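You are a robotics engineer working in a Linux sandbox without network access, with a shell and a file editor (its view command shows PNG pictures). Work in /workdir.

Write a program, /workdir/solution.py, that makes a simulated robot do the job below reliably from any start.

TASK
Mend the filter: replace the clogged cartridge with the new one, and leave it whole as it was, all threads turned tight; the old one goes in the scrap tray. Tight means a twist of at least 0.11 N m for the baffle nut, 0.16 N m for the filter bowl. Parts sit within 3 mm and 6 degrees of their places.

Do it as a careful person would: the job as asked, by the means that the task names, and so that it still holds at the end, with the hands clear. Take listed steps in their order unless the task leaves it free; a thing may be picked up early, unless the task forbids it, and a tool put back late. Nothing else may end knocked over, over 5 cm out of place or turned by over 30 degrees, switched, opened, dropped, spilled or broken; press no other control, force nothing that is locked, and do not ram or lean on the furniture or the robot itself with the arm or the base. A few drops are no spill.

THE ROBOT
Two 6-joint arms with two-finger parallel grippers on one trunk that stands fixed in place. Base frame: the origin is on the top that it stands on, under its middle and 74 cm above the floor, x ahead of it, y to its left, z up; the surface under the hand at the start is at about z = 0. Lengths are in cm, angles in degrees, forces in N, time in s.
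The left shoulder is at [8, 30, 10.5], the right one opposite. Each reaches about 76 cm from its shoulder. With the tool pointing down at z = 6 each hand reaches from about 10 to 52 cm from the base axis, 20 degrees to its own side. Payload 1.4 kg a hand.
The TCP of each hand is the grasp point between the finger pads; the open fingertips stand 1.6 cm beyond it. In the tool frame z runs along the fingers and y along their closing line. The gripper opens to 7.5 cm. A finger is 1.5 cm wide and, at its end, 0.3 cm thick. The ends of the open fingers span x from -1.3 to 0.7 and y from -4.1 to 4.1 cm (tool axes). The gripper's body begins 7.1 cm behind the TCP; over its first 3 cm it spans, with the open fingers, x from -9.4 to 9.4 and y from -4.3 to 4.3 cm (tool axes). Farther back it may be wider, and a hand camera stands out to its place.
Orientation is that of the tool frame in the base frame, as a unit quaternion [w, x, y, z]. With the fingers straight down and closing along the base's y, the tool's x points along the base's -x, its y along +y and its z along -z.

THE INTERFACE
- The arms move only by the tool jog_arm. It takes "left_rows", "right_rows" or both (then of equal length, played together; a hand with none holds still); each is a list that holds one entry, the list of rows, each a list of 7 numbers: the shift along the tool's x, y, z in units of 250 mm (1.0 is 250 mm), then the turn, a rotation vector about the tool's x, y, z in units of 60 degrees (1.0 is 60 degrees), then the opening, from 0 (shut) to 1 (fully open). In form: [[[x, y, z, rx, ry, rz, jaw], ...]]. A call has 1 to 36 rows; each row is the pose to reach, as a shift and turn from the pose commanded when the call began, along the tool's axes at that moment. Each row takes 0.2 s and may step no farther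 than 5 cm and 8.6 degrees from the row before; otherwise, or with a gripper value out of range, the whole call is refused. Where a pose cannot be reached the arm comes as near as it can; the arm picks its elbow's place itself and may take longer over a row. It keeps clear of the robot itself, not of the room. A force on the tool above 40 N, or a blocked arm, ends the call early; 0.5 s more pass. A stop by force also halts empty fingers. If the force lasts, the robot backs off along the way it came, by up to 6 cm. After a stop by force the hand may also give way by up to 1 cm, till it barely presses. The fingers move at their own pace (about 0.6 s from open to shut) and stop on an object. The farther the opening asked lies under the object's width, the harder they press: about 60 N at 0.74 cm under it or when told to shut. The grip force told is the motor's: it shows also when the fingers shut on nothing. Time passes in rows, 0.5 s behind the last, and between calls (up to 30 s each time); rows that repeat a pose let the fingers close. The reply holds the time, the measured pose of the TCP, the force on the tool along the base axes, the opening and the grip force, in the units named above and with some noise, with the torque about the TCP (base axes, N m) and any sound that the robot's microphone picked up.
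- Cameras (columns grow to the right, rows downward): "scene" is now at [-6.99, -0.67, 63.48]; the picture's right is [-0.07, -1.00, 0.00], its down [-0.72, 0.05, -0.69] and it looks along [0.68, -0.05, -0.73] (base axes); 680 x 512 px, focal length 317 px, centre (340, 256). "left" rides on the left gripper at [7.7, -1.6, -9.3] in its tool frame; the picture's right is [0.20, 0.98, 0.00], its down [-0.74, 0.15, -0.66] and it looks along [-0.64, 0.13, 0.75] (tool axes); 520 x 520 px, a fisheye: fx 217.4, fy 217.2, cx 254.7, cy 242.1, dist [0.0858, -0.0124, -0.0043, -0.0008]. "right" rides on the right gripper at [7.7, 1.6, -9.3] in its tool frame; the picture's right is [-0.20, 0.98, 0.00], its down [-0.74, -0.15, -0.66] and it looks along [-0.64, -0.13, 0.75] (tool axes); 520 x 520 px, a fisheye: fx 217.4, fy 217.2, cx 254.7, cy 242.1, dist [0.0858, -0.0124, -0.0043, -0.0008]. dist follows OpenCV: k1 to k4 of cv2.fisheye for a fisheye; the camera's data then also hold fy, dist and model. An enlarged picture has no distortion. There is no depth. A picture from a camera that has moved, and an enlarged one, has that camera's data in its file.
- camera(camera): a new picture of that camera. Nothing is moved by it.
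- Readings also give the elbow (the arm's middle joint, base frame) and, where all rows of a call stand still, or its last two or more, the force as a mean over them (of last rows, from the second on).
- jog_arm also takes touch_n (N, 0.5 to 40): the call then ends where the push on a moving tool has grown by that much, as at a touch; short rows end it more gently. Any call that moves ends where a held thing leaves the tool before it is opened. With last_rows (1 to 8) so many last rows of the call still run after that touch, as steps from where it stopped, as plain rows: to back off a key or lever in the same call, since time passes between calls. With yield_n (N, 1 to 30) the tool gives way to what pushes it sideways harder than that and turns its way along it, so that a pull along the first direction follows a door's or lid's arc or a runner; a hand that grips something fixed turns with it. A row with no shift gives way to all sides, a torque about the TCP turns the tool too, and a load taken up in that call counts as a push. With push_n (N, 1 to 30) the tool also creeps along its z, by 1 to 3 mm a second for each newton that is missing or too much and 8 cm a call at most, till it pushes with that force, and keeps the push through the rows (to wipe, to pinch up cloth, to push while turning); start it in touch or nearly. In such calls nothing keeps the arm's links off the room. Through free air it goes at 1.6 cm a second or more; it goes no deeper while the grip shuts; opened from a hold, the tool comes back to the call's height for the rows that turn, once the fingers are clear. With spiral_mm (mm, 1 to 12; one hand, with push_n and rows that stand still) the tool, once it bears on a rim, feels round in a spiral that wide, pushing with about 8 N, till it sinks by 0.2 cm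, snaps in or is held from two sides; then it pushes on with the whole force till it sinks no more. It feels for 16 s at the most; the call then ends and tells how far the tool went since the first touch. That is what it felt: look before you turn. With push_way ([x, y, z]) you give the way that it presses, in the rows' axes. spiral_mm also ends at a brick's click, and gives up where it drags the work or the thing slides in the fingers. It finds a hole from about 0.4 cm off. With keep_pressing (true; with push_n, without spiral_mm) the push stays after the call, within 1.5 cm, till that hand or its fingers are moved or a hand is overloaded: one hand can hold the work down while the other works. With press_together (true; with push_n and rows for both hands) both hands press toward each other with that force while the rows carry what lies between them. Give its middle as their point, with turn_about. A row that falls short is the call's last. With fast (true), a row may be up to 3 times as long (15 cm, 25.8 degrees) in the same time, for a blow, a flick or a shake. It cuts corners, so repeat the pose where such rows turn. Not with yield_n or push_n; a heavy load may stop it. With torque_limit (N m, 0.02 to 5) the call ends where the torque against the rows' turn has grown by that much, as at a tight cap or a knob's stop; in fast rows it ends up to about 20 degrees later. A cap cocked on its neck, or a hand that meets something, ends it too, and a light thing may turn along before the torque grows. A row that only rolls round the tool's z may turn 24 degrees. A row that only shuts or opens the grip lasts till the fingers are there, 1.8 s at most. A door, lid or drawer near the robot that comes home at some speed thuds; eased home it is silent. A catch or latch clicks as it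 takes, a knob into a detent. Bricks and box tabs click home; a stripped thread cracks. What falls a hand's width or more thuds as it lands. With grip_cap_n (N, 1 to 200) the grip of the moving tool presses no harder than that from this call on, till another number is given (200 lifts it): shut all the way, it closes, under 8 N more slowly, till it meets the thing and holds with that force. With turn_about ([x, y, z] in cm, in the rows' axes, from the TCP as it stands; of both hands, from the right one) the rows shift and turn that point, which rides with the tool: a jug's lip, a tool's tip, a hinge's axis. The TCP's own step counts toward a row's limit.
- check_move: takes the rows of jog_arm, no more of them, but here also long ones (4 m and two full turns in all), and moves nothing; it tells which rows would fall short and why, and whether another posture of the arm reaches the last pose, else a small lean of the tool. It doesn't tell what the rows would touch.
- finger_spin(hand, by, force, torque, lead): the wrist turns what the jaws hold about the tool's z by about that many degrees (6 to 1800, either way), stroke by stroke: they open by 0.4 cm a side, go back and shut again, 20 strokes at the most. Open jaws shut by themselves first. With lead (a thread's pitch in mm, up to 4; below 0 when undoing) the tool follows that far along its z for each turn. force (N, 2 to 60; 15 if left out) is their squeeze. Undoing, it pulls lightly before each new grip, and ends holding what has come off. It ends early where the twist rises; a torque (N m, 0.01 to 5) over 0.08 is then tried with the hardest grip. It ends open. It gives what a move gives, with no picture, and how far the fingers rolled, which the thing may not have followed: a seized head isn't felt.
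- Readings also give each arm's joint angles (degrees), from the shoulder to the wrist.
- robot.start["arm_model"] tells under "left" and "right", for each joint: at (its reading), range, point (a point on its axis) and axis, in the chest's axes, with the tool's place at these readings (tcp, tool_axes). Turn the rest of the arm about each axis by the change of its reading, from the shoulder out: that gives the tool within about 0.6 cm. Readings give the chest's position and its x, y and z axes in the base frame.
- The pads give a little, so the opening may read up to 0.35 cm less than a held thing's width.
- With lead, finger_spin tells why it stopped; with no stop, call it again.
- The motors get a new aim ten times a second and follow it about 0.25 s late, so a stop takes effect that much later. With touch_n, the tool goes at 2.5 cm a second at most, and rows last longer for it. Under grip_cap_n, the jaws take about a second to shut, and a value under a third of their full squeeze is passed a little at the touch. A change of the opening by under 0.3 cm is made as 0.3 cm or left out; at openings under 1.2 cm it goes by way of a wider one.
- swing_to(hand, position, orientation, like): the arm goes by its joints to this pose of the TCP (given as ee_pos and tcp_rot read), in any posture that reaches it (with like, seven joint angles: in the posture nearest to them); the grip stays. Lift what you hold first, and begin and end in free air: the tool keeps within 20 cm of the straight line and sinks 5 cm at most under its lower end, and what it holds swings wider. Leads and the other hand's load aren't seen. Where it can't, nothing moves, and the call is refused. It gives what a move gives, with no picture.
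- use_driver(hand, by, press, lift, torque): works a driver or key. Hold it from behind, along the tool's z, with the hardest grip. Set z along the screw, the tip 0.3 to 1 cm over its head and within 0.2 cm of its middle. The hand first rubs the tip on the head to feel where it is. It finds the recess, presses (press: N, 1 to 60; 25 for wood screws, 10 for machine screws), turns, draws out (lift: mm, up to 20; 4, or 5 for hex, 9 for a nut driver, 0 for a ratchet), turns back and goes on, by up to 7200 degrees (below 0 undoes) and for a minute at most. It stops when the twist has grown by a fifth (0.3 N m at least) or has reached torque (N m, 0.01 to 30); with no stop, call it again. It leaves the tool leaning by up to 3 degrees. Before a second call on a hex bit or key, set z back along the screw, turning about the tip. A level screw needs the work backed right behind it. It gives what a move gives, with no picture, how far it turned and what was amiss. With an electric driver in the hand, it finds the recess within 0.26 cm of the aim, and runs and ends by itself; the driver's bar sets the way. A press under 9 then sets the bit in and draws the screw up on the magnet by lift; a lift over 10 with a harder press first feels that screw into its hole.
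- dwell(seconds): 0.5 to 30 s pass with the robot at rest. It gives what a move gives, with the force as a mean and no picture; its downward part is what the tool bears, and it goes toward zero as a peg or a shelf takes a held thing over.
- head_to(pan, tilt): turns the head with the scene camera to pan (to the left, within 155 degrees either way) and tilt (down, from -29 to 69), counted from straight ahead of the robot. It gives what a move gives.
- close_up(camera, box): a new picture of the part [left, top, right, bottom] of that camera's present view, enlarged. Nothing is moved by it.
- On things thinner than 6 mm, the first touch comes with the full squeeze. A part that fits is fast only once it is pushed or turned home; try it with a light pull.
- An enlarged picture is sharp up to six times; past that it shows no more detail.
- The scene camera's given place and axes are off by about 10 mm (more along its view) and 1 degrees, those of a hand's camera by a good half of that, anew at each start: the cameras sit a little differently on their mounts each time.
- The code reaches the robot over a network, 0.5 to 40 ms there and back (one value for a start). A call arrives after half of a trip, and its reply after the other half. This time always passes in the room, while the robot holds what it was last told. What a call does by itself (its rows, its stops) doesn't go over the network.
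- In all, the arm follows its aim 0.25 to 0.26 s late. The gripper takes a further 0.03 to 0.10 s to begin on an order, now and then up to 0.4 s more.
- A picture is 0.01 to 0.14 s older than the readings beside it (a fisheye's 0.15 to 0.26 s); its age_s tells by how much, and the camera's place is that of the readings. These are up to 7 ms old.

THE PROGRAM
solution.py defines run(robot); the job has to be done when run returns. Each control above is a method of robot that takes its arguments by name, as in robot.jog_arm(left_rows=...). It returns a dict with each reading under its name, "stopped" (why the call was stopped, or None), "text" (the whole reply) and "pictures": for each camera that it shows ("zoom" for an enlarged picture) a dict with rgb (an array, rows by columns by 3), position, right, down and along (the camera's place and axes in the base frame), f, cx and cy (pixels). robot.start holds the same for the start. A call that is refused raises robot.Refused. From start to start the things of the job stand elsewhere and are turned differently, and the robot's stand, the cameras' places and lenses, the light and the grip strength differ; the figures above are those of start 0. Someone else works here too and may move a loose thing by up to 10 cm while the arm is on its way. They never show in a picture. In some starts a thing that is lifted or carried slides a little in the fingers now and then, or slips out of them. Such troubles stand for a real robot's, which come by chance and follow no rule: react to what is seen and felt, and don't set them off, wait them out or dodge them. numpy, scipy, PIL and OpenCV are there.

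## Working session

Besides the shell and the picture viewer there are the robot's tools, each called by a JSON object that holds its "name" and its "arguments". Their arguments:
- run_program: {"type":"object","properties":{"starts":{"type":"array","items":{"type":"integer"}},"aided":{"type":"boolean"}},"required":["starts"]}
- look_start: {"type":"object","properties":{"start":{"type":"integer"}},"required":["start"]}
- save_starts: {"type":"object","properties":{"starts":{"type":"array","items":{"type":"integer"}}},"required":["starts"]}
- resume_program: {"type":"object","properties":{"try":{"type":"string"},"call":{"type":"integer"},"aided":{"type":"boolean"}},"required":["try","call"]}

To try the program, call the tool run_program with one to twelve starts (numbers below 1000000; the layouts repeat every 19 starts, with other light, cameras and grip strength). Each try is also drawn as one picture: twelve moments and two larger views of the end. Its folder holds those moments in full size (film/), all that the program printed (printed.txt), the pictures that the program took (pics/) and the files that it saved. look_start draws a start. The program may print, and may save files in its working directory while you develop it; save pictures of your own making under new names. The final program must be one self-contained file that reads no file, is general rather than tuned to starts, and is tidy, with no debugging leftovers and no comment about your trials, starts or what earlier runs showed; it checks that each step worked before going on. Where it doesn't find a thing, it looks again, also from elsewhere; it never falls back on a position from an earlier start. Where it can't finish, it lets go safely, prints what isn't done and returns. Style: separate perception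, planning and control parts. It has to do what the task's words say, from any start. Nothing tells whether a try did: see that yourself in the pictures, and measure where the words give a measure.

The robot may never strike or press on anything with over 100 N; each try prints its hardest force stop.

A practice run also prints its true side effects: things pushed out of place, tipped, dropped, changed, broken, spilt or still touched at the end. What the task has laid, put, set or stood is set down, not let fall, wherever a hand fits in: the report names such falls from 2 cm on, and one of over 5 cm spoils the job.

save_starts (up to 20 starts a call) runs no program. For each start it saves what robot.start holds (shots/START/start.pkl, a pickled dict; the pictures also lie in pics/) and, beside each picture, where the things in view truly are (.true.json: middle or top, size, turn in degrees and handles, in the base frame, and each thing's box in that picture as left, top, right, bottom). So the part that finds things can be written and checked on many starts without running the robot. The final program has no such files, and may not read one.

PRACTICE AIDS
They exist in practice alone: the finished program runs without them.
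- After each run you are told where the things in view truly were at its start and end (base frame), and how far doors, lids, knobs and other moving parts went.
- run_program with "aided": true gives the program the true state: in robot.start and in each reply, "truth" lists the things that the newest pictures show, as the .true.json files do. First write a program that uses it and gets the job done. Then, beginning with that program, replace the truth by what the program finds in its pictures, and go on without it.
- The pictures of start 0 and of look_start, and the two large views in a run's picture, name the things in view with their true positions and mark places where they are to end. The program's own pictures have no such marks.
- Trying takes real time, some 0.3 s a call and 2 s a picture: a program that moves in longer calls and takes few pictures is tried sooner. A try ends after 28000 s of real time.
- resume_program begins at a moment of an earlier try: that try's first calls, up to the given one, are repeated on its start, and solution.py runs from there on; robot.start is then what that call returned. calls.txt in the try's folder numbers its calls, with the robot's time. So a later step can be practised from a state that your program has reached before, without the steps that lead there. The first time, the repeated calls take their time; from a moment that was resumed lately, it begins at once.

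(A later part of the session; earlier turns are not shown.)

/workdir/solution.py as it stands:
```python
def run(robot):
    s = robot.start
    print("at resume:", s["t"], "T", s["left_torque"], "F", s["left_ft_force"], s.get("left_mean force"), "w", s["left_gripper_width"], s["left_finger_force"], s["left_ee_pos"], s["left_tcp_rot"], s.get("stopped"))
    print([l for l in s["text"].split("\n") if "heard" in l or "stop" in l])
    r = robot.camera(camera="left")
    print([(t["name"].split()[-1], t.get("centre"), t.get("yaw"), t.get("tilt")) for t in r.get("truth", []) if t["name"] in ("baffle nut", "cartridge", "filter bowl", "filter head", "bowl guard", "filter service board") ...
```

```bash
cd /workdir; ls; ls src dev; cat dev/final.sh dev/build.sh; wc -l src/*; grep -n "def comes_off" -A70 src/*.py | head -150
```

```text
__pycache__
dev
pics
runs
shots
solution.py
src
src_old
src_v1
src_v2
src_v3
src_v4
src_v5
src_v6
src_v7
src_v7a
start0
dev:
Z5.pkl
board.py
build.sh
data.py
ed.py
exp1.py
exp2.py
exp3.py
exp4.py
exp5.py
exp6.py
exp7.py
exp8.py
exp_base.py
exp_drop.py
final.sh
kin.py
logs.py
mont.py
over.sh
p1.py
pick.py
probe.py
probe2.py
rig.py
showlog.py
solution_v6_final.py
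solution_v7_final.py
sum.sh
t1.py
t10.py
t11.py
t12.py
t13.py
t14.py
t15.py
t16.py
t17.py
t18.py
t19.py
t2.py
t20.py
t3.py
t30.py
t31.py
t4.py
t40.py
t41.py
t42.py
t43.py
t44.py
t45.py
t46.py
t47.py
t48.py
t49.py
t5.py
t50.py
t51.py
t52.py
t53.py
t54.py
t55.py
t56.py
t57.py
t58.py
t6.py
t60.py
t61.py
t62.py
t63.py
t64.py
t65.py
t66.py
t67.py
t7.py
t8.py
t9.py
tips.py
vis.py
x1.py
x10.py
x11.py
x12.py
x2.py
x3.py
x4.py
x5.py
x6.py
x7.py
x8.py
x9.py

src:
a_head.py
b_view.py
c_part.py
d_arm.py
d_plan.py
dbg.py
e_hand.py
f_job.py
#!/bin/bash
cd /workdir/src
python3 - <<'P'
import glob,re
parts=[re.sub(r'(?m)^\s*debug\w*\(.*\n','',open(f).read().replace('\n\n    debug','\n\n@@    debug')).strip('\n') for f in sorted(glob.glob('[a-y]_*.py'))]
open('/workdir/solution.py','w').write('\n\n\n'.join(parts)+'\n')
P
python3 -m py_compile /workdir/solution.py; grep -n "debug\|@@" /workdir/solution.py
#!/bin/bash
cd /workdir/src
cat [a-y]_*.py dbg.py "${@/#//workdir/dev/}" > /workdir/solution.py
python3 -m py_compile /workdir/solution.py
  121 src/a_head.py
  235 src/b_view.py
  219 src/c_part.py
  119 src/d_arm.py
  206 src/d_plan.py
   68 src/dbg.py
  239 src/e_hand.py
  580 src/f_job.py
 1787 total
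src/f_job.py:267:    def comes_off(self, hand):
src/f_job.py-268-        """Lifts the held part a little and looks whether the filter's head stays down; if not, sets it back.
src/f_job.py-269-
src/f_job.py-270-        The guard can wedge anywhere along the bowl, so it goes up all that way in steps that the socket is deeper than.
src/f_job.py-271-        """
src/f_job.py-272-        step, count = (0.7, 8) if hand.load is GUARD else (1.0, 1)
src/f_job.py-273-        view, start = hand.look(), hand.pose()
src/f_job.py-274-        for height in step * np.arange(1, count + 1):
src/f_job.py-275-            hand.move(raised(start, height), stride=0.25)
src/f_job.py-276-            if hand.pose()[2, 3] < start[2, 3] + height - 0.15 and count == 1:
src/f_job.py-277-                hand.move(raised(start, height), stride=0.25)
src/f_job.py-278-            before, view = view, hand.look()
src/f_job.py-279-            debug_rise(self, head_rise(before, view))
src/f_job.py-280-            if head_rise(before, view) > 0.25:
src/f_job.py-281-                hand.move(raised(start, height - step), stride=0.15)
src/f_job.py-282-                hand.approach(start)
src/f_job.py-283-                return False
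src/f_job.py-284-        return True
src/f_job.py-285-
src/f_job.py-286-    def take_off(self, part):
src/f_job.py-287-        """Takes the outermost part off the filter and parks it, or leaves it in the tray."""
src/f_job.py-288-        if not self.scene.is_mounted(part) and (part is not OLD or self.scene.is_scrapped(part)):
src/f_job.py-289-            return
src/f_job.py-290-        if part is GUARD and self.is_latched():
src/f_job.py-291-            self.unlatch_guard()
src/f_job.py-292-        hand, hold = self.reach_for(part, *[self.planner.tray_spot()] * (part is OLD))
src/f_job.py-293-        if part in THREADS:
src/f_job.py-294-            self.unscrew(hand, part, hold)
src/f_job.py-295-        else:
src/f_job.py-296-            hand.grasp(part, self.scene.places[part])
src/f_job.py-297-            if self.scene.is_mounted(part) and not self.comes_off(hand):
src/f_job.py-298-                raise Setback(f"the {part.name} does not come off")
src/f_job.py-299-        self.lift(hand)
src/f_job.py-300-        (self.scrap if part is OLD else self.park)(hand)
src/f_job.py-301-
src/f_job.py-302-    def put_on(self, part):
src/f_job.py-303-        """Fetches a part, sets it on the filter and makes it fast."""
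src/f_job.py-304-        hand, hold = self.reach_for(part, rest_height(part) * UP)
src/f_job.py-305-        hand.grasp(part, self.scene.places[part])
src/f_job.py-306-        if not self.scene.is_mounted(part) or self.scene.foot(part)[2] > rest_height(part) + 0.3:
src/f_job.py-307-            self.lift(hand)
src/f_job.py-308-            self.seat(hand)
src/f_job.py-309-        if part in THREADS:
src/f_job.py-310-            self.screw_on(hand, part, hold)
src/f_job.py-311-        elif part is GUARD:
src/f_job.py-312-            self.click_on(hand)
src/f_job.py-313-        self.scene.places[part] = upright(part.seat * UP)
src/f_job.py-314-        self.withdraw(hand, part)
src/f_job.py-315-        if not any(self.sight(part, look()) is not None for look in (hand.look, self.scene_view)):
src/f_job.py-316-            raise Setback(f"the {part.name} is not seen in its place")
src/f_job.py-317-
src/f_job.py-318-    def seat(self, hand):
src/f_job.py-319-        """Carries the held part over the filter and lowers it into its place."""
src/f_job.py-320-        part, yaw = hand.load, hand.arm.heading(np.zeros(3))
src/f_job.py-321-        if part is GUARD:
src/f_job.py-322-            yaw = np.clip(yaw_of(inverse(hand.hold)), yaw - STROKE / 2, yaw + STROKE / 2)
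src/f_job.py-323-        lower = self.slip_over if part is BOWL else self.feel_in
src/f_job.py-324-        over = (self.scene.top() + HOVER) * UP
src/f_job.py-325-        self.travel(hand, holding(hand.hold, over + part.slack * UP, yaw))
src/f_job.py-326-        hand.check_hold()
src/f_job.py-327-        for count in (3, 7, 27):
src/f_job.py-328-            hand.move(holding(hand.hold, over, yaw), stride=1.0)
src/f_job.py-329-            if hand.check_hold() > part.slack / 2:
src/f_job.py-330-                raise Setback(f"the {part.name} has slid to the fingertips")
src/f_job.py-331-            if lower(hand, seating_offsets(yaw)[:count], yaw):
src/f_job.py-332-                self.scene.places[part] = upright(rest_height(part) * UP)
src/f_job.py-333-                return
src/f_job.py-334-        raise Setback(f"the {part.name} does not go on")
src/f_job.py-335-
src/f_job.py-336-    def slip_over(self, hand, offsets, yaw):
src/f_job.py-337-        """Tries the bowl at these offsets; true once it is round the nut and has settled on its thread.
```

```bash
cd /workdir; cat src/f_job.py | sed -n 1,336p
```

```text
@dataclass(frozen=True)
class Thread:
    pitch: float
    turns: float
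    torque: float       # N m to tighten it with, well above the least that counts as tight

    def lead(self, degrees):
        return self.pitch * degrees / 360


THREADS = {BOWL: Thread(0.2, 3, 0.28), NUT: Thread(0.1, 6, 0.34)}
STROKE = 120
SETTLING = 0.7                  # the bowl slides down this last bit by its own weight
NIPPLE = (13.5, 0.3, 1.6)       # the height, and the least and greatest width, of the bowl's drain nipple
DOUBT = 0.15                    # how much better a thing has to show where a mistake is likely
TRIES = 4


def rest_height(part):
    """The height of a part's foot when it is laid on the filter and not yet screwed down."""
    thread = THREADS.get(part)
    return part.seat + (thread.pitch * thread.turns if thread else 0.0)


class Job:
    """The steps of the job, each with its check."""

    def __init__(self, robot):
        self.link = Link(robot)
        self.scene = Scene()
        self.hands = {}
        self.active = None

    # ---- getting about

    def prepare(self):
        view = View(self.link.robot.start["pictures"]["scene"])
        pan, tilt = self.link.readings["head pan, tilt"]
        for turn in (10, -10, 0, None):
            self.board = find_board(view)
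            if self.board is not None:
                break
            if turn is None:
                raise Trouble("the service board is not to be seen")
            self.link.call("head_to", pan=pan + turn, tilt=tilt + 5)
            view = View(self.link.picture("scene"))
        self.scene_error = inverse(view.told) @ self.board @ view.pose
        self.hands = {side: Hand(self.link, side, self.board) for side in ("left", "right")}
        self.planner = Planner(self.scene, {side: hand.arm for side, hand in self.hands.items()})
        for hand in reversed(self.hands.values()):
            self.calibrate(hand)
        view.board_colour = view.measure_board_colour()
        for thing in (TRAY, NEW):
            self.find(thing, view)

    def calibrate(self, hand):
        """Finds the camera's place on the hand, then the hand's place over the board."""
        sign = 1 if hand.side == "left" else -1
        hand.move(tool_pose(hand.pose()[:3, 3] + (-3, 0, 8), 0, 25))
        for yaw, lean in ((0, 60), (25, 60), (-25, 45), (0, 25), (-25, 25)):
            hand.move(tool_pose(transform(hand.from_base, (37, sign * 30, 30)), sign * yaw, lean))
            if hand.calibrate_mount():
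                break
        self.use(hand)
        for x, y, yaw in ((-12, 15, 0), (-6, 14, -20), (-10, 10, -20), (-13, 8, 0), (-4, 16, -35), (-9, 18, 0)):
            hand.move(tool_pose((x, sign * y, 19), sign * yaw, 18))
            hand.look()
            if hand.is_calibrated():
                return
        raise Trouble(f"the {hand.side} camera does not see the board")

    def use(self, hand):
        """Sends the hand that worked last out of the way, unless it is this one."""
        if self.active not in (hand, None):
            idle = self.active
            sign = 1 if idle.side == "left" else -1
            self.travel(idle, tool_pose(transform(idle.from_base, (30, sign * 37, 23)), 0, 28))
        self.active = hand

    def travel(self, hand, goal):
        for _ in range(2):
            if not hand.move(*self.scene.route(hand.shape(), hand.pose(), goal))["stopped"]:
                return
            hand.move(raised(hand.pose(), 2))
        raise Setback(f"the {hand.side} hand met something on its way")

    # ---- finding things

    def scene_view(self):
        view = View(self.link.picture("scene"))
        view.pose = inverse(self.board) @ view.told @ self.scene_error
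        locate_camera(view)
        view.board_colour = view.measure_board_colour()
        return view

    def lookouts(self):
        """Views of the board from one place after another."""
        self.use(None)
        yield self.scene_view()
        for (side, sign), x in product((("left", 1), ("right", -1)), (0, -10)):
            hand = self.hands[side]
            self.use(hand)
            spot = np.array([x, sign * 13, 19])
            self.travel(hand, tool_pose(spot, hand.arm.heading(spot), 28))
            yield hand.look()

    def search(self, thing, view):
        """Looks for a thing in a view and notes where it is.

        It has to show clearly to overrule a noted place, or where a hand has gone for it in vain.
        """
        yaws = range(0, 180, 15) if thing is TRAY else [self.scene.yaws.get(thing, 0)]
        stances = [upright((0, 0, 0), yaw) for yaw in yaws]
        place, score = search_part(view, thing, stances, self.scene.possible_spots(thing))
        debug_fit("search", self, thing, place, score, view)
        if thing in self.scene.places or self.planner.has_failed_at(place[:3, 3]):
            score -= DOUBT
        if score > thing.score:
            self.scene.places[thing] = place
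        return score > thing.score

    def find(self, thing, view):
        """Finds a thing whose place is not known, from other viewpoints too if this view fails."""
        self.scene.places.pop(thing, None)
        if not any(self.search(thing, view) for view in chain([view], self.lookouts())):
            raise Trouble(f"the {thing.name} is not to be found")

    def sight(self, thing, view):
        """Where a view shows a thing close to its noted place, or None."""
        expected = self.scene.places[thing]
        place, score = fit_part(view, thing, expected, level_spans(thing, expected, 1.0))
        debug_fit("confirm", self, thing, place, score, view)
        return place if score > thing.score else None

    def confirm(self, thing, hand, view=None):
        """Checks from nearby that a thing is where it is expected, and takes note of any small offset."""
        place = self.sight(thing, view or hand.look())
        if place is None:
            return False
        if self.scene.is_mounted(thing):
            hand.correct(*(transform(at, thing.hold * UP) for at in (place, self.scene.places[thing])))
        else:
            self.scene.places[thing] = place
        return True

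    def review(self, hand):
        """Takes note of loose things that have gone from their places and show clearly elsewhere."""
        views = hand.look_past_load(), self.scene_view()
        for thing in self.scene.loose():
            if all(self.sight(thing, view) is None for view in views):
                any(self.search(thing, view) for view in views)

    # ---- taking and leaving parts

    def hover_pose(self, part, tool):
        """The tool pose raised so that the open fingers clear the part, or the whole filter."""
        top = self.scene.top() if self.scene.is_mounted(part) else self.scene.foot(part)[2] + part.height
        return raised(tool, top + HOVER + 1.7 - tool[2, 3])

    def reach_for(self, part, *destinations):
        """Brings the open fingers of a fitting hand round the part; returns that hand and the hold.

        The hand is to reach any destination too, and for a part that has one, others are moved aside.
        """
        for _ in range(8):
            foot = self.scene.foot(part)
            merit, side, lean = self.planner.choose(part, [foot, *destinations])
            if merit < 0.25 and destinations and (other := self.planner.hindrance(part, [foot, *destinations])):
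                self.persist(self.move_aside, other)
                continue
            if merit < -0.3:
                break
            hand, hold = self.hands[side], nominal_hold(part, lean)
            yaw = self.planner.best_yaw(side, part, hold, foot)[1]
            debug("PLAN", part.name, side, "lean", lean, "yaw %.0f merit %.2f" % (yaw, merit))
            if self.come_over(hand, part, hold, yaw) and self.come_down(hand, part, hold, yaw):
                return hand, hold
            self.planner.failures.append((side, foot, yaw))
        raise Trouble(f"no hand can get at the {part.name}")

    def come_over(self, hand, part, hold, yaw):
        """Centres the open fingers over a part; if it is not there, finds it and returns false."""
        self.use(hand)
        hand.opening = opening_for(part)
        for _ in range(2):
            self.travel(hand, self.hover_pose(part, holding(hold, self.scene.foot(part), yaw)))
            view = hand.look()
            if not self.confirm(part, hand, view):
                self.find(part, view)
                return False
        hand.settle(self.hover_pose(part, holding(hold, self.scene.foot(part), yaw)), 0.15)
        return True

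    def come_down(self, hand, part, hold, yaw):
        """Lowers the open fingers round a part; if they meet something, raises them and returns false."""
        tool = holding(hold, self.scene.foot(part), yaw)
        if not hand.approach(tool):
            if self.scene.is_mounted(part):
                self.confirm(part, hand)
            if hand.settle(tool) < 0.35:
                return True
        hand.move(self.hover_pose(part, tool), stride=1.2)
        return False

    def lift(self, hand):
        """Takes the held part up from where it stands, and clear of the filter if it is on it."""
        self.scene.places.pop(hand.load, None)
        height = self.scene.top() - hand.foot()[2] if is_on_axis(hand.foot()) else 0
        hand.move(raised(hand.pose(), max(height, 0) + HOVER), stride=0.8)

    def withdraw(self, hand, part):
        hand.release(opening_for(part))
        hand.move(max(hand.pose(), self.hover_pose(part, hand.pose()), key=lambda tool: tool[2, 3]), stride=1.2)

    def carry_over(self, hand, foot):
        """Carries the held part to hang over a spot; returns the hand's yaw there."""
        self.use(hand)
        yaw = self.planner.best_yaw(hand.side, hand.load, hand.hold, foot)[1]
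        self.travel(hand, holding(hand.hold, foot + (HOVER + hand.load.slack) * UP, yaw))
        hand.check_hold()
        return yaw

    def set_down(self, hand, foot, yaw):
        """Lowers the held part till it stands on the spot below, lets go and looks that it stands."""
        part = hand.load
        hand.settle(holding(hand.hold, (*foot[:2], hand.foot()[2]), yaw), 0.2)
        if not hand.approach(holding(hand.hold, foot + 0.3 * UP, yaw)):
            hand.creep(holding(hand.hold, foot - 0.8 * UP, yaw))
        debug("set down at %.2f" % (hand.foot()[2] - foot[2]))
        if hand.foot()[2] > foot[2] + 1.2:
            self.planner.failures.append((hand.side, foot, yaw))
            raise Setback(f"the {part.name} meets something on its way down")
        self.scene.yaws[part] = yaw_of(hand.pose() @ hand.hold)
        self.scene.places[part] = upright((*hand.foot()[:2], foot[2]), self.scene.yaws[part])
        self.withdraw(hand, part)
        view = hand.look()
        if not self.confirm(part, hand, view):
            self.search(part, view)

    def park(self, hand):
        """Stands the held part on a free spot of the board."""
        self.review(hand)
        foot = self.planner.parking_spot(hand.side, hand.load, hand.hold)
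        self.set_down(hand, foot, self.carry_over(hand, foot))

    def scrap(self, hand):
        """Stands the held part in the tray."""
        self.review(hand)
        yaw = self.carry_over(hand, self.planner.tray_spot())
        view = hand.look_past_load()
        if not self.confirm(TRAY, hand, view):
            self.find(TRAY, view)
            yaw = self.carry_over(hand, self.planner.tray_spot())
            self.confirm(TRAY, hand, hand.look_past_load())
        self.set_down(hand, self.planner.tray_spot(), yaw)
        if not self.scene.is_scrapped(OLD):
            raise Setback(f"the {OLD.name} is not in the tray")

    def move_aside(self, part):
        hand, _ = self.reach_for(part)
        hand.grasp(part, self.scene.places[part])
        self.lift(hand)
        self.park(hand)

    def comes_off(self, hand):
        """Lifts the held part a little and looks whether the filter's head stays down; if not, sets it back.

        The guard can wedge anywhere along the bowl, so it goes up all that way in steps that the socket is deeper than.
        """
        step, count = (0.7, 8) if hand.load is GUARD else (1.0, 1)
        view, start = hand.look(), hand.pose()
        for height in step * np.arange(1, count + 1):
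            hand.move(raised(start, height), stride=0.25)
            if hand.pose()[2, 3] < start[2, 3] + height - 0.15 and count == 1:
                hand.move(raised(start, height), stride=0.25)
            before, view = view, hand.look()
            debug_rise(self, head_rise(before, view))
            if head_rise(before, view) > 0.25:
                hand.move(raised(start, height - step), stride=0.15)
                hand.approach(start)
                return False
        return True

    def take_off(self, part):
        """Takes the outermost part off the filter and parks it, or leaves it in the tray."""
        if not self.scene.is_mounted(part) and (part is not OLD or self.scene.is_scrapped(part)):
            return
        if part is GUARD and self.is_latched():
            self.unlatch_guard()
        hand, hold = self.reach_for(part, *[self.planner.tray_spot()] * (part is OLD))
        if part in THREADS:
            self.unscrew(hand, part, hold)
        else:
            hand.grasp(part, self.scene.places[part])
            if self.scene.is_mounted(part) and not self.comes_off(hand):
                raise Setback(f"the {part.name} does not come off")
        self.lift(hand)
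        (self.scrap if part is OLD else self.park)(hand)

    def put_on(self, part):
        """Fetches a part, sets it on the filter and makes it fast."""
        hand, hold = self.reach_for(part, rest_height(part) * UP)
        hand.grasp(part, self.scene.places[part])
        if not self.scene.is_mounted(part) or self.scene.foot(part)[2] > rest_height(part) + 0.3:
            self.lift(hand)
            self.seat(hand)
        if part in THREADS:
            self.screw_on(hand, part, hold)
        elif part is GUARD:
            self.click_on(hand)
        self.scene.places[part] = upright(part.seat * UP)
        self.withdraw(hand, part)
        if not any(self.sight(part, look()) is not None for look in (hand.look, self.scene_view)):
            raise Setback(f"the {part.name} is not seen in its place")

    def seat(self, hand):
        """Carries the held part over the filter and lowers it into its place."""
        part, yaw = hand.load, hand.arm.heading(np.zeros(3))
        if part is GUARD:
            yaw = np.clip(yaw_of(inverse(hand.hold)), yaw - STROKE / 2, yaw + STROKE / 2)
        lower = self.slip_over if part is BOWL else self.feel_in
        over = (self.scene.top() + HOVER) * UP
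        self.travel(hand, holding(hand.hold, over + part.slack * UP, yaw))
        hand.check_hold()
        for count in (3, 7, 27):
            hand.move(holding(hand.hold, over, yaw), stride=1.0)
            if hand.check_hold() > part.slack / 2:
                raise Setback(f"the {part.name} has slid to the fingertips")
            if lower(hand, seating_offsets(yaw)[:count], yaw):
                self.scene.places[part] = upright(rest_height(part) * UP)
                return
        raise Setback(f"the {part.name} does not go on")

    def slip_over(self, hand, offsets, yaw):
```

```bash
cd /workdir; cat src/f_job.py | sed -n 336,580p; cat src/dbg.py
```

```text
    def slip_over(self, hand, offsets, yaw):
        """Tries the bowl at these offsets; true once it is round the nut and has settled on its thread.

        A thread that catches the bowl off centre jerks the filter, and with the fingers shut that can undo the nut.
        """
        view = hand.look()
        hand.refine_hold(view)
        self.confirm(NUT, hand, view)
        for offset in offsets:
            hand.settle(holding(hand.hold, offset + hand.foot()[2] * UP, yaw), 0.05)
            low = holding(hand.hold, offset + (rest_height(BOWL) + SETTLING) * UP, yaw)
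            if not hand.approach(low) and hand.settle(low) < 0.3:
                debug_seat(self, hand, offset, yaw, rest_height(BOWL))
                hand.release(opening_for(BOWL))
                return True
            debug_seat(self, hand, offset, yaw, rest_height(BOWL))
            hand.move(raised(hand.pose(), 0.5), stride=0.3)
        return False

    def feel_in(self, hand, offsets, yaw):
        """Tries the held part at these offsets from the filter's axis; true once it sinks into its place."""
        low_enough = 0.45
        if hand.load is NUT:    # it sinks so little that the stud's top is felt first, for comparison
            low_enough = self.touch_down(hand, 0.5 * hand.pose()[:3, 1] * (1, 1, 0), yaw) - 0.3
            hand.move(raised(hand.pose(), 0.5), stride=0.3)
        for offset in offsets:
            height = self.touch_down(hand, offset, yaw)
            if height < low_enough:
                return True
            if height < 1.5:
                low_enough = max(low_enough, height - 0.4)
            hand.move(raised(hand.pose(), 0.5), stride=0.3)
        return False

    def touch_down(self, hand, offset, yaw):
        """Lowers the held part over the filter till it bears; returns how far above its place it then is."""
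        rest = offset + rest_height(hand.load) * UP
        hand.settle(holding(hand.hold, offset + hand.foot()[2] * UP, yaw), 0.05)
        if hand.foot()[2] < rest[2] + 1.3 or not hand.approach(holding(hand.hold, rest + 1.1 * UP, yaw)):
            hand.creep(holding(hand.hold, rest - 0.8 * UP, yaw))
        debug_seat(self, hand, offset, yaw, rest[2])
        return hand.foot()[2] - rest[2]

    # ---- threads

    def turn(self, hand, hold, yaw, foot, **options):
        """Turns the tool about the filter's axis to a yaw, while the part's foot goes to a height."""
        start = np.array([yaw_of(hand.pose()), (hand.pose() @ hold)[2, 3]])
        steps = np.linspace(start, (yaw, foot), int(abs(yaw - start[0]) / 7) + 2)[1:]
        return hand.move(*[holding(hold, z * UP, angle) for angle, z in steps], **options)

    def regrip(self, hand, part, hold, yaw, look):
        hand.release(2 * part.radius + 1.2)
        self.turn(hand, hold, yaw, self.scene.foot(part)[2])
        if look:
            self.confirm(part, hand)
            hand.settle(holding(hold, self.scene.foot(part), yaw))
        hand.grasp(part, self.scene.places[part])

    def threaded(self, part, degrees):
        """The height of the part's foot after it is undone by so many more degrees."""
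        return np.clip(self.scene.foot(part)[2] + THREADS[part].lead(degrees), part.seat, rest_height(part))

    def unscrew(self, hand, part, hold):
        """Turns the part off its thread stroke by stroke and ends holding it."""
        thread, middle = THREADS[part], hand.arm.heading(np.zeros(3))
        due = (rest_height(part) - self.scene.foot(part)[2]) / thread.lead(1) + 120
        for stroke in range(int(6 * thread.turns) + 6):
            self.regrip(hand, part, hold, middle - STROKE / 2, look=stroke % 6 < 2)
            is_last = due <= STROKE / 2
            sweep = STROKE / 2 if is_last else STROKE
            foot = self.threaded(part, sweep)
            limit = {"torque_limit": 0.15} if due <= STROKE else {}     # past the thread's end it must turn freely
            is_last |= bool(self.turn(hand, hold, middle - STROKE / 2 + sweep, foot, **limit)["stopped"])
            self.scene.places[part] = upright(foot * UP)
            due -= sweep
            if stroke % 6 == 0:
                hand.look()
            if is_last:
                if self.comes_off(hand):
                    return
                due = 300
        raise Trouble(f"the {part.name} does not come off its thread")

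    def screw_on(self, hand, part, hold):
        """Turns a part that is laid on its thread down till it is tight."""
        thread, middle, drag = THREADS[part], hand.arm.heading(np.zeros(3)), [0.04]
        if hand.load is None:
            self.regrip(hand, part, hold, middle, look=True)
        for stroke in range(int(6 * thread.turns) + 6):
            if stroke:
                self.regrip(hand, part, hold, middle + STROKE / 2, look=stroke % 6 == 1)
            start, grip = yaw_of(hand.pose()), hold if stroke else hand.hold
            reply = self.turn(hand, grip, middle - STROKE / 2, self.threaded(part, -STROKE) - 0.05,
                              torque_limit=thread.torque / 2)
            twist = hand.reading("torque")[2]
            if not reply["stopped"] and twist < np.median(drag) + thread.torque / 2:
                drag.append(twist)
            elif self.tighten(hand, grip, middle - STROKE / 2 - 10, np.median(drag) + thread.torque):
                debug("TIGHT", part.name, "stroke", stroke, "+%.0f" % (start - yaw_of(hand.pose())), "Tz", hand.reading("torque")[2], "drag %.2f" % np.median(drag))
                if self.scene.foot(part)[2] < (part.seat + rest_height(part)) / 2:
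                    return
                break
            self.scene.places[part] = upright(self.threaded(part, yaw_of(hand.pose()) - start) * UP)
            if stroke == 0:
                hand.look()
        self.unscrew(hand, part, hold)
        self.lift(hand)
        raise Setback(f"the {part.name} does not run down its thread")

    @staticmethod
    def tighten(hand, hold, last_yaw, twist):
        """Turns on in small steps till the wrist feels this twist; false if the stroke ends first."""
        foot, yaw = (hand.pose() @ hold)[2, 3], yaw_of(hand.pose())
        while yaw > last_yaw:
            yaw -= 3 if hand.reading("torque")[2] < twist / 2 else 1
            hand.move(holding(hold, foot * UP, yaw), loaded=True)
            if hand.reading("torque")[2] > twist:
                return True
        return False

    # ---- the guard's catch

    def is_latched(self):
        """Whether the guard is in its catch, which pops as it gives and snaps as it takes."""
        return [sound for sound in self.link.sounds if sound in ("pop", "snap")][-1:] != ["pop"]

    def close_in(self, hand, grip, standoff):
        """Brings a hand from the side to a grip on the filter; false if it meets something first."""
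        self.travel(hand, raised(grip @ pose((0, 0, -standoff - 3)), 4))
        self.confirm(GUARD, hand)
        hand.move(raised(grip @ pose((0, 0, -standoff)), 1))
        self.confirm(GUARD, hand)
        if hand.approach(grip):
            return False
        self.confirm(GUARD, hand)
        return hand.settle(grip, 0.1) < 0.4

    def back_out(self, hand, opening):
        hand.release(opening)
        hand.move(raised(hand.pose() @ pose((0, 0, -5)), 1), raised(hand.pose() @ pose((0, 0, -7)), 4))

    def unlatch_guard(self):
        """One hand holds the filter down by its nipple while the other pulls the guard out of its catch."""
        puller, holder = self.hands["left"], self.hands["right"]
        self.use(holder)
        holder.opening, puller.opening = 3.0, FULL_OPENING
        if (self.close_in(holder, tool_pose(NIPPLE[0] * UP, 110, 72) @ pose((0, 0, -0.3)), 3)
                and NIPPLE[1] < holder.set_jaws(0, 25) < NIPPLE[2]):
            if self.close_in(puller, tool_pose((GUARD.seat + 4.5) * UP, -70, 58), 5):
                puller.set_jaws(0)
                self.pull_apart(puller, holder)
            self.back_out(puller, FULL_OPENING)
        self.back_out(holder, 3.0)
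        if self.is_latched():
            self.active = puller
            self.use(holder)
            raise Setback("the bowl guard does not come out of its catch")

    def pull_apart(self, puller, holder):
        """Pulls harder and harder till the catch is heard to give, then eases off."""
        grips = {hand: hand.read_pose() for hand in (puller, holder)}
        for pull in np.arange(4, 45, 2):
            reply = self.link.jog({puller: [puller.pressing(grips[puller], -pull)],
                                   holder: [holder.pressing(grips[holder], min(pull + 1, 33))]})
            is_lifted = distance_between(puller.read_pose(), grips[puller]) > 1.6
            if reply["stopped"] or is_lifted or not self.is_latched():
                break
        debug("PULL", pull, "heard: pop" in reply["text"])
        self.link.jog({hand: [nudged(hand.aim, difference(grip, hand.aim) * k / 10) for k in range(1, 11)]
                       for hand, grip in grips.items()})

    def click_on(self, hand):
        """Presses the guard down, harder and harder, till its catch is heard."""
        hand.set_jaws(0)
        start = hand.aim = hand.read_pose()
        for push in np.arange(3, 50, 2):
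            reply = self.link.jog({hand: [hand.pressing(start, push)]})
            if reply["stopped"] or self.is_latched():
                break
        debug("CLICK", push, "heard: snap" in reply["text"])
        self.link.jog({hand: line(hand.aim, start, 0.2)})
        if not self.is_latched():
            raise Setback("the bowl guard does not click on")

    # ---- setbacks

    def recover(self, part):
        """Frees the hand after a setback and finds out where the part is now."""
        hand = self.active
        if hand is None or self.is_latched() and hand.load is None:
            return
        if part in self.scene.places:
            self.withdraw(hand, part)
        elif hand.load:
            self.lift(hand)
            self.park(hand)
        else:
            debug_trouble(self, "lost " + part.name, "SETBACK")
            hand.release(opening_for(part))
            hand.move(raised(hand.pose(), max(part.height, 3)), stride=1.2)
            self.find(part, hand.look())

    def persist(self, step, part):
        """Does a step, and after a setback does it again."""
        for attempt in range(TRIES):
            try:
                if attempt:
                    self.recover(part)
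                debug_step(self, step.__name__, part)
                return step(part)
            except Setback as setback:
                debug_trouble(self, setback, "SETBACK")
                reason = setback
        raise Trouble(reason)

    def stand_clear(self):
        """Puts down what is still held, if it can, and takes the hand away from the work."""
        for hand in self.hands.values():
            if hand.load:
                with suppress(Trouble):
                    self.use(hand)
                    self.recover(hand.load)
        with suppress(Trouble):
            self.use(None)


def run(robot):
    job = Job(robot)
    debug_begin(job)
    steps = [(job.take_off, part) for part in (GUARD, BOWL, NUT, OLD)]
    steps += [(job.put_on, part) for part in (NEW, NUT, BOWL, GUARD)]
    try:
        job.prepare()
        while steps:
            job.persist(*steps[0])
            del steps[0]
    except Trouble as trouble:
        debug_trouble(job, trouble, "TROUBLE")
        undone = ", ".join(f"{step.__name__.replace('_', ' ')} the {part.name}" for step, part in steps)
        print(f"Stopped because {trouble}. Not done: {undone}.")
    else:
        print("Done: the filter is mended.")
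    job.stand_clear()
    debug_step(job, "end", None)


import pickle, time, builtins
def print(*a, **k):
    with open("log.txt", "a") as f: builtins.print(*a, **k, file=f)
    if a and str(a[0]).startswith(("TROUBLE", "SETBACK", "Stopped", "Done")): builtins.print(" ".join(map(str, a))[:110])
def debug_end(job):
    pass
LOG = []
NAMES = {"new cartridge": "cartridge"}
DBG = dict(link=None, verbose=True)
def debug(*a):
    print(*a)
def show(step):
    return "[%.2f %.2f %.2f|%.1f %.1f %.1f]" % (*step[:3], *np.degrees(step[3:]))
def show_pose(m):
    yaw = yaw_of(m)
    t = rotation(np.radians(-yaw) * UP) @ m[:3, 2]
    return "[%.2f %.2f %.2f y%.0f l%.0f s%.0f]" % (*m[:3, 3], yaw, np.degrees(np.arcsin(t[0])), np.degrees(np.arcsin(t[1])))
def true_thing(name):
    link = DBG["link"]
    tr = link.readings.get("truth") or []
    c = next((t["centre"] for t in tr if t["name"] == "filter service board"), None)
    if c is not None: link.origin = np.array([c[0], c[1], 0])
    for t in tr:
        if t["name"] == NAMES.get(name, name) and "centre" in t:
            return np.array(t["centre"]) - link.origin, t
def true_text(thing, place):
    t = true_thing(thing.name)
    if not t: return ""
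    return "ERR %s y%s t%s" % ((transform(place, [0, 0, thing.height / 2]) - t[0]).round(2), t[1]["yaw"], t[1]["tilt"])
def extras(reply):
    keep = [l for l in reply["text"].split("\n") if not l.startswith(("left_", "right_", "chest", "head pan", "left joints", "right joints", "t:", "stops so far"))]
    return " / ".join(keep).replace("the force on the tool changed by as much as was asked", "TOUCH").split("; the commanded")[0] + "".join(" !" + l for l in keep if "heard" in l)
def debug_play(h, poses, reply, options):
    f = reply.get(h.side + "_mean force", h.reading("ft_force"))
    print("  ", h.side[0], "t%.0f" % reply["t"], len(poses), show_pose(h.pose()), "lag", show(difference(h.read_pose(), poses[-1])), "F %.0f %.0f %.1f" % tuple(f), "Tz", h.reading("torque")[2], "w", h.reading("gripper_width"), "%.0f" % h.reading("finger_force"), extras(reply)[:200], "IN " + true_text(h.load, h.pose() @ h.hold) if h.load else "")
def debug_fix(h, tool, cov):
    print("  fix", h.side[0], "FAILED" if cov is None else show(difference(tool, h.pose())) + " sd %.2f" % np.sqrt(np.trace(cov[:3, :3])))
def record(name, job, view, **more):
    h = job.active
    LOG.append(dict(name=name, rgb=view.rgb, focal=view.focal, centre=view.centre, dist=view.dist, cam=view.pose, hidden=np.packbits(view.hidden), colour=view.board_colour, truth=job.link.readings.get("truth"), origin=getattr(job.link, "origin", None), t=job.link.readings["t"], **more))
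    with open("log.pkl", "ab") as f: pickle.dump(LOG.pop(), f)
def debug_fit(what, job, thing, place, score, view):
    print(" ", what.upper(), thing.name, place[:3, 3].round(2), "score %.2f" % score, true_text(thing, place))
    record(what, job, view, part=thing.name, place=place, score=score)
def debug_hold(view, part, expected, place, score):
    print("  HOLD", part.name, "%.2f" % (place - expected)[2, 3], "score %.2f" % score, "expected", true_text(part, expected))
    record("hold", DBG["job"], view, part=part.name, place=place, score=score, expected=expected)
def debug_rise(job, rise):
    t = true_thing("filter head")
    print("  RISE %.2f" % rise, t[0].round(2) if t else "")
def debug_seat(job, hand, offset, yaw, rest):
    back = upright((0, 0, 0), -yaw)
    print("  SEAT", hand.load.name, transform(back, offset)[:2].round(2), "at", transform(back, hand.foot())[:2].round(2), "above rest %.2f" % (hand.foot()[2] - rest), true_text(hand.load, hand.pose() @ hand.hold))
def debug_begin(job):
    DBG["link"] = job.link; DBG["job"] = job; true_thing("x")
def debug_step(job, what, part):
    t = true_thing("filter head")
    print("STEP", what, part.name if part else "", "t%.0f" % job.link.readings["t"], "cpu %.0f" % time.process_time(), "head", (t[0].round(2), t[1]["yaw"], t[1]["tilt"]) if t else "")
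def debug_trouble(job, trouble, word):
    print(word, trouble, "t%.0f" % job.link.readings["t"])
    if not job.hands: return
    for v in ([job.active.view()] if job.active else []) + [job.scene_view()]:
        record("trouble", job, v, part="")
    for n in ("bowl guard", "filter bowl", "baffle nut", "cartridge", "clogged cartridge", "filter head", "scrap tray"):
        t = true_thing(n)
        if t: print("  TRUE", n, t[0].round(1), t[1]["yaw"], t[1]["tilt"])
```

```bash
cd /workdir; cat src/a_head.py src/e_hand.py; diff -r src src_v7
```

```text
"""Replaces the clogged cartridge of the air filter on the service board.

Lengths are in cm and angles in degrees unless a name says otherwise.  Poses are
4 x 4 matrices in the board frame: its origin lies on the table under the filter,
x runs to the board's far edge and z up.
"""
import re
from contextlib import contextmanager, suppress
from dataclasses import dataclass
from functools import cached_property
from itertools import chain, combinations, product

import cv2
import numpy as np
from scipy.ndimage import gaussian_filter, map_coordinates
from scipy.spatial.transform import Rotation

BOARD_HALF = (11.0, 25.0)
BOARD_TOP = 0.8
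TRAY_HALF = (5.5, 4.25)
TRAY_HEIGHT = 2.8
TRAY_FLOOR = 0.4
FULL_OPENING = 7.5
CAMERA = np.array([7.7, 0.0, -9.3])       # about where a hand camera rides on its tool
FINGERTIP = np.array([0.52, 3.9, 1.44])   # the corner of an open finger that its camera sees
FINGER_SECTIONS = [(1.7, -0.7, 0.45), (-1.0, -3.2, 1.4), (-3.2, -6.0, 2.2), (-5.4, -9.5, 2.9)]   # z, back x, thickness
UP = np.array([0.0, 0.0, 1.0])


class Trouble(Exception):
    """A step of the job that cannot be done."""


class Setback(Trouble):
    """A step that went wrong and may be tried again."""


# ---------------------------------------------------------------- geometry

def rotation(rotvec):
    return cv2.Rodrigues(np.asarray(rotvec, float))[0]


def rotvec_of(matrix):
    return Rotation.from_matrix(matrix[:3, :3]).as_rotvec()


def pose(position=(0, 0, 0), axes=None):
    matrix = np.eye(4)
    matrix[:3, 3] = position
    if axes is not None:
        matrix[:3, :3] = axes
    return matrix


def inverse(matrix):
    return pose(-matrix[:3, 3] @ matrix[:3, :3], matrix[:3, :3].T)


def transform(matrix, points):
    return np.asarray(points, float) @ matrix[:3, :3].T + matrix[:3, 3]


def unit(vectors):
    return vectors / np.maximum(np.linalg.norm(vectors, axis=-1, keepdims=True), 1e-12)


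def nudged(matrix, step):
    """The pose shifted by step[:3] and turned in place by step[3:] (radians)."""
    return pose(matrix[:3, 3] + step[:3], rotation(step[3:]) @ matrix[:3, :3])


def difference(goal, start):
    """The step that nudges start to goal."""
    return np.r_[goal[:3, 3] - start[:3, 3], rotvec_of(goal[:3, :3] @ start[:3, :3].T)]


def distance_between(one, other):
    return np.linalg.norm(one[:3, 3] - other[:3, 3])


def raised(matrix, height):
    return pose(height * UP) @ matrix


def upright(position, yaw=0.0):
    return pose(position, rotation(np.radians(yaw) * UP))


def yaw_of(matrix):
    return np.degrees(np.arctan2(-matrix[0, 1], matrix[1, 1]))


def tool_pose(position, yaw, lean):
    """Fingers down, the camera behind the heading yaw, the tips leaning out along it."""
    axes = np.diag([-1.0, 1.0, -1.0]) @ rotation([0.0, -np.radians(lean), 0.0])
    return upright(position, yaw) @ pose(axes=axes)


def line(start, goal, stride, turn=7.5):
    """Poses from start (left out) to goal, so many centimetres and degrees apart at most."""
    spin = np.radians(yaw_of(goal) - yaw_of(start)) * np.r_[0, 0, 0, UP]
    step = difference(nudged(goal, -spin), start)
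    angle = np.degrees(np.linalg.norm(spin) + np.linalg.norm(step[3:]))
    count = int(max(np.linalg.norm(step[:3]) / stride, angle / turn)) + 1
    return [nudged(nudged(start, step * k / count), spin * k / count) for k in range(1, count + 1)]


def is_on_axis(point):
    """Whether a point lies on or over the filter."""
    return np.hypot(*point[:2]) < 1.5


def box_distance(beyond):
    """The signed distance to a box, from how far a point lies beyond each pair of its faces."""
    return np.linalg.norm(np.maximum(beyond, 0), axis=-1) + np.minimum(beyond.max(axis=-1), 0)


def cross_matrix(v):
    return np.array([[0, -v[2], v[1]], [v[2], 0, -v[0]], [-v[1], v[0], 0]])


# ----------------------------------------------------------------- control

CONTACT = 4.0           # N that a resting tool reads only when it presses on something


class Link:
    """Calls the robot and keeps its latest readings."""

    def __init__(self, robot):
        self.robot = robot
        self.readings = dict(robot.start)
        self.sounds = []

    def call(self, control, **arguments):
        try:
            reply = getattr(self.robot, control)(**arguments)
        except self.robot.Refused as refusal:
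            raise Setback(f"the robot refused a call ({refusal})") from refusal
        self.readings.update(reply)
        self.sounds += re.findall(r"heard: (\w+)", reply["text"])
        return reply

    def picture(self, camera, box=None):
        if box is None:
            return self.call("camera", camera=camera)["pictures"][camera]
        return self.call("close_up", camera=camera, box=[int(edge) for edge in box])["pictures"]["zoom"]

    def jog(self, plans, rest=2, **options):
        """Sends each hand through its poses (as it would read them) and lets it rest so many rows."""
        rows = {f"{hand.side}_rows": [hand.rows(poses + poses[-1:] * rest)] for hand, poses in plans.items()}
        reply = self.call("jog_arm", **rows, **options)
        for hand, poses in plans.items():
            hand.moves += 1
            hand.aim = hand.read_pose() if reply["stopped"] else poses[-1]
            debug_play(hand, poses, reply, options)
        return reply


class Hand:
    """One arm, steered by where its camera says the tool truly is."""

    def __init__(self, link, side, board):
        self.link, self.side = link, side
        self.from_base = inverse(board)
        start = link.robot.start
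        chest = pose(start["chest position"], np.array(start["chest axes"]).T)
        self.arm = Kinematics(start["arm_model"][side], self.from_base @ chest)
        self.error = PoseError()
        self.moves = 0
        self.opening = FULL_OPENING
        self.mount = inverse(self.read_pose()) @ self.from_base @ View(start["pictures"][side]).told
        self.board_colour = None
        self.aim = self.read_pose()
        self.load = None        # the part in the fingers
        self.hold = None        # its pose in the tool frame

    def reading(self, name):
        return self.link.readings[f"{self.side}_{name}"]

    def joints(self):
        return np.radians(self.reading("joint angles"))[Kinematics.MOVING]

    def read_pose(self):
        w, x, y, z = self.reading("tcp_rot")
        return self.from_base @ pose(self.reading("ee_pos"), Rotation.from_quat([x, y, z, w]).as_matrix())

    def posture(self, joints=None):
        return Posture.of(self.arm, self.joints() if joints is None else joints, self.moves)

    def pose(self):
        """Where the tool truly is."""
        return nudged(self.read_pose(), self.error.predict(self.posture()))

    def foot(self):
        """Where the foot of the held part is."""
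        return (self.pose() @ self.hold)[:3, 3]

    def shape(self):
        """Points on the gripper and on the held part, also as low as that could slide."""
        points = gripper_points(self.side, max(self.reading("gripper_width"), self.opening))
        if self.load is None:
            return points
        rims = transform(self.hold, self.load.rims())
        return np.vstack([points, rims, rims - self.load.slack * UP @ self.pose()[:3, :3]])

    def view(self):
        view = View(self.link.picture(self.side), self.pose() @ self.mount)
        view.hide_fingers(self.pose(), self.reading("gripper_width"))
        view.board_colour = self.board_colour
        return view

    def is_calibrated(self):
        """Whether two views of the board have agreed on where the tool is."""
        return len(self.error.fixes) > 1

    def look(self):
        """Takes a picture and learns from the board's edges in it where the tool truly is."""
        view = self.view()
        was_rough = not self.is_calibrated()
        covariance = locate_camera(view, was_rough)
        tool = view.pose @ inverse(self.mount)
        debug_fix(self, tool, covariance)
        if covariance is not None:
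            if was_rough and distance_between(tool, self.pose()) > 1.2:
                self.error = PoseError()
            lever = np.eye(6)
            lever[:3, 3:] = -cross_matrix(tool[:3, 3] - view.pose[:3, 3])
            noise = lever @ covariance @ lever.T + np.diag([0.015] * 3 + [0.001] * 3) ** 2
            self.error.learn(Fix(self.posture(), np.eye(6), difference(tool, self.read_pose()), noise))
            if was_rough:
                view.board_colour = self.board_colour = view.measure_board_colour()
        view.pose = self.pose() @ self.mount
        return view

    def correct(self, seen, truly):
        """Learns from a point that is seen beside its true place how far off the tool lies sideways."""
        tool, posture = self.pose(), self.posture()
        across = tool[:3, 1]
        slopes = np.r_[across, np.cross(seen - tool[:3, 3], across)][None]
        offset = slopes @ self.error.predict(posture) + across @ (truly - seen)
        self.error.learn(Fix(posture, slopes, offset, 0.07 ** 2))

    def look_past_load(self):
        view = self.look()
        view.hide(transform(self.pose() @ self.hold, self.load.rims()))
        return view

    def check_hold(self):
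        """Looks whether the held part has slid in the fingers; returns how far it has in all."""
        part = self.load
        slide = slide_of(self.look(), part, self.pose() @ self.hold)
        if slide is not None and slide > 0.25:
            self.hold = inverse(self.pose()) @ raised(self.pose() @ self.hold, -slide)
        return transform(inverse(self.hold), (0, 0, part.depth))[2] - part.hold

    def refine_hold(self, view):
        """Corrects where the held part is taken to lie between the fingers by most of what a view shows."""
        place, score = fit_part(view, self.load, self.pose() @ self.hold, (0.4, 0.4, 0.4, 0, 0, 0), edges=0.6)
        if score > self.load.score:
            shift = (inverse(self.pose()) @ place - self.hold)[:3, 3]
            debug("  REFINE", shift.round(2), "score %.2f" % score)
            self.hold = pose(shift * (0.7, 0, 0.7)) @ self.hold

    def calibrate_mount(self):
        mount = find_camera_mount(View(self.link.picture(self.side, (135, 150, 375, 290)), self.mount))
        debug("mount", None if mount is None else (mount - self.mount)[:3, 3].round(2))
        if mount is not None:
            self.mount = mount
        return mount is not None

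    def rows(self, poses):
        steps = [inverse(self.aim) @ reading for reading in poses]
        return [[*(step[:3, 3] / 25).tolist(), *(np.degrees(rotvec_of(step)) / 60).tolist(),
                 self.opening / FULL_OPENING] for step in steps]

    def move(self, *goals, stride=2.5, loaded=False, rest=2, **options):
        """Moves the tool on straight lines through true poses.

        Unless the tool is loaded, the move also makes up for what it lags behind its last aim.
        """
        if not loaded:
            self.aim = self.read_pose()
        joints = self.joints()
        last = nudged(self.aim, self.error.predict(self.posture(joints)))
        readings = []
        for goal in goals:
            for tool in line(last, goal, stride):
                for _ in range(2):
                    reading = nudged(tool, -self.error.predict(self.posture(joints)))
                    solved = self.arm.solve(reading, joints)
                    joints = joints if solved is None else solved
                readings.append(reading)
            last = goal
        while True:
            batch, readings = readings[:32], readings[32:]
            reply = self.link.jog({self: batch}, 0 if readings else rest, **options)
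            if self.load and self.reading("gripper_width") < self.load.width - 0.6:
                part, self.load = self.load, None
                raise Setback(f"the {part.name} slipped out of the fingers")
            if reply["stopped"] or not readings:
                return reply

    def settle(self, goal, within=0.07):
        """Corrects the tool's pose a few times; returns how far from the goal it stays."""
        for tries_left in range(4, -1, -1):
            miss = difference(goal, self.pose())
            distance = np.linalg.norm(miss[:3])
            if not tries_left or distance < within and np.degrees(np.linalg.norm(miss[3:])) < 1:
                return distance
            self.move(goal)

    def push(self, way):
        """How hard the resting tool presses in a direction."""
        return -self.from_base[:3, :3] @ self.reading("mean force") @ way

    def creep(self, goal):
        """Goes towards the goal in small steps; true if the tool met something and stopped there."""
        way = unit((goal - self.pose())[:3, 3])
        self.aim = self.read_pose()
        for tool in line(self.pose(), goal, 0.15):
            self.move(tool, stride=0.06, loaded=True)
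            if self.push(way) > CONTACT:
                return True
        return False

    def approach(self, goal):
        """Goes to the goal at a slow pace; true if the tool met something and stopped there.

        The joints' friction can pass for a touch, so each stop is tested at rest.
        """
        for touch in (6, 8, 10, 13, 16):
            if not self.move(goal, stride=0.5, touch_n=touch)["stopped"]:
                return False
            if self.creep(line(self.pose(), goal, 0.15)[:3][-1]):
                break
        return True

    def set_jaws(self, opening, force=200):
        self.opening = opening
        self.link.jog({self: [self.aim]}, rest=0, grip_cap_n=force)
        return self.reading("gripper_width")

    def grasp(self, part, place):
        """Shuts the fingers, which centre it between them, on a part that stands at this place."""
        width = self.set_jaws(0, part.squeeze)
        if not -0.4 < width - part.width < 0.85:
            raise Setback(f"the fingers missed the {part.name}")
        hold = inverse(self.pose()) @ place
        self.load, self.hold = part, pose((0, -transform(hold, part.hold * UP)[1], 0)) @ hold

    def release(self, opening):
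        self.load = None
        self.set_jaws(opening)

    def pressing(self, reading, force):
        """The command that presses down with a force near this reading, allowing for what has given way."""
        given = np.clip(self.read_pose()[2, 3] - reading[2, 3], -1.5, 1.0)
        return self.arm.strained(raised(reading, given), self.joints(), -force * UP)
diff -r src/f_job.py src_v7/f_job.py
268,284c268,277
<         """Lifts the held part a little and looks whether the filter's head stays down; if not, sets it back.
< 
<         The guard can wedge anywhere along the bowl, so it goes up all that way in steps that the socket is deeper than.
<         """
<         step, count = (0.7, 8) if hand.load is GUARD else (1.0, 1)
<         view, start = hand.look(), hand.pose()
<         for height in step * np.arange(1, count + 1):
<             hand.move(raised(start, height), stride=0.25)
<             if hand.pose()[2, 3] < start[2, 3] + height - 0.15 and count == 1:
<                 hand.move(raised(start, height), stride=0.25)
<             before, view = view, hand.look()
<             debug_rise(self, head_rise(before, view))
<             if head_rise(before, view) > 0.25:
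<                 hand.move(raised(start, height - step), stride=0.15)
<                 hand.approach(start)
<                 return False
<         return True
---
>         """Lifts the held part a little and looks whether the filter's head stays down."""
>         before, start = hand.look(), hand.pose()
>         hand.move(raised(start, 1.0), stride=0.25)
>         if hand.pose()[2, 3] < start[2, 3] + 0.85:
>             hand.move(raised(start, 1.0), stride=0.25)
>         rise = head_rise(before, hand.look())
>         debug_rise(self, rise)
>         if rise > 0.25:
>             hand.move(start, stride=0.15)
>         return rise <= 0.25
```

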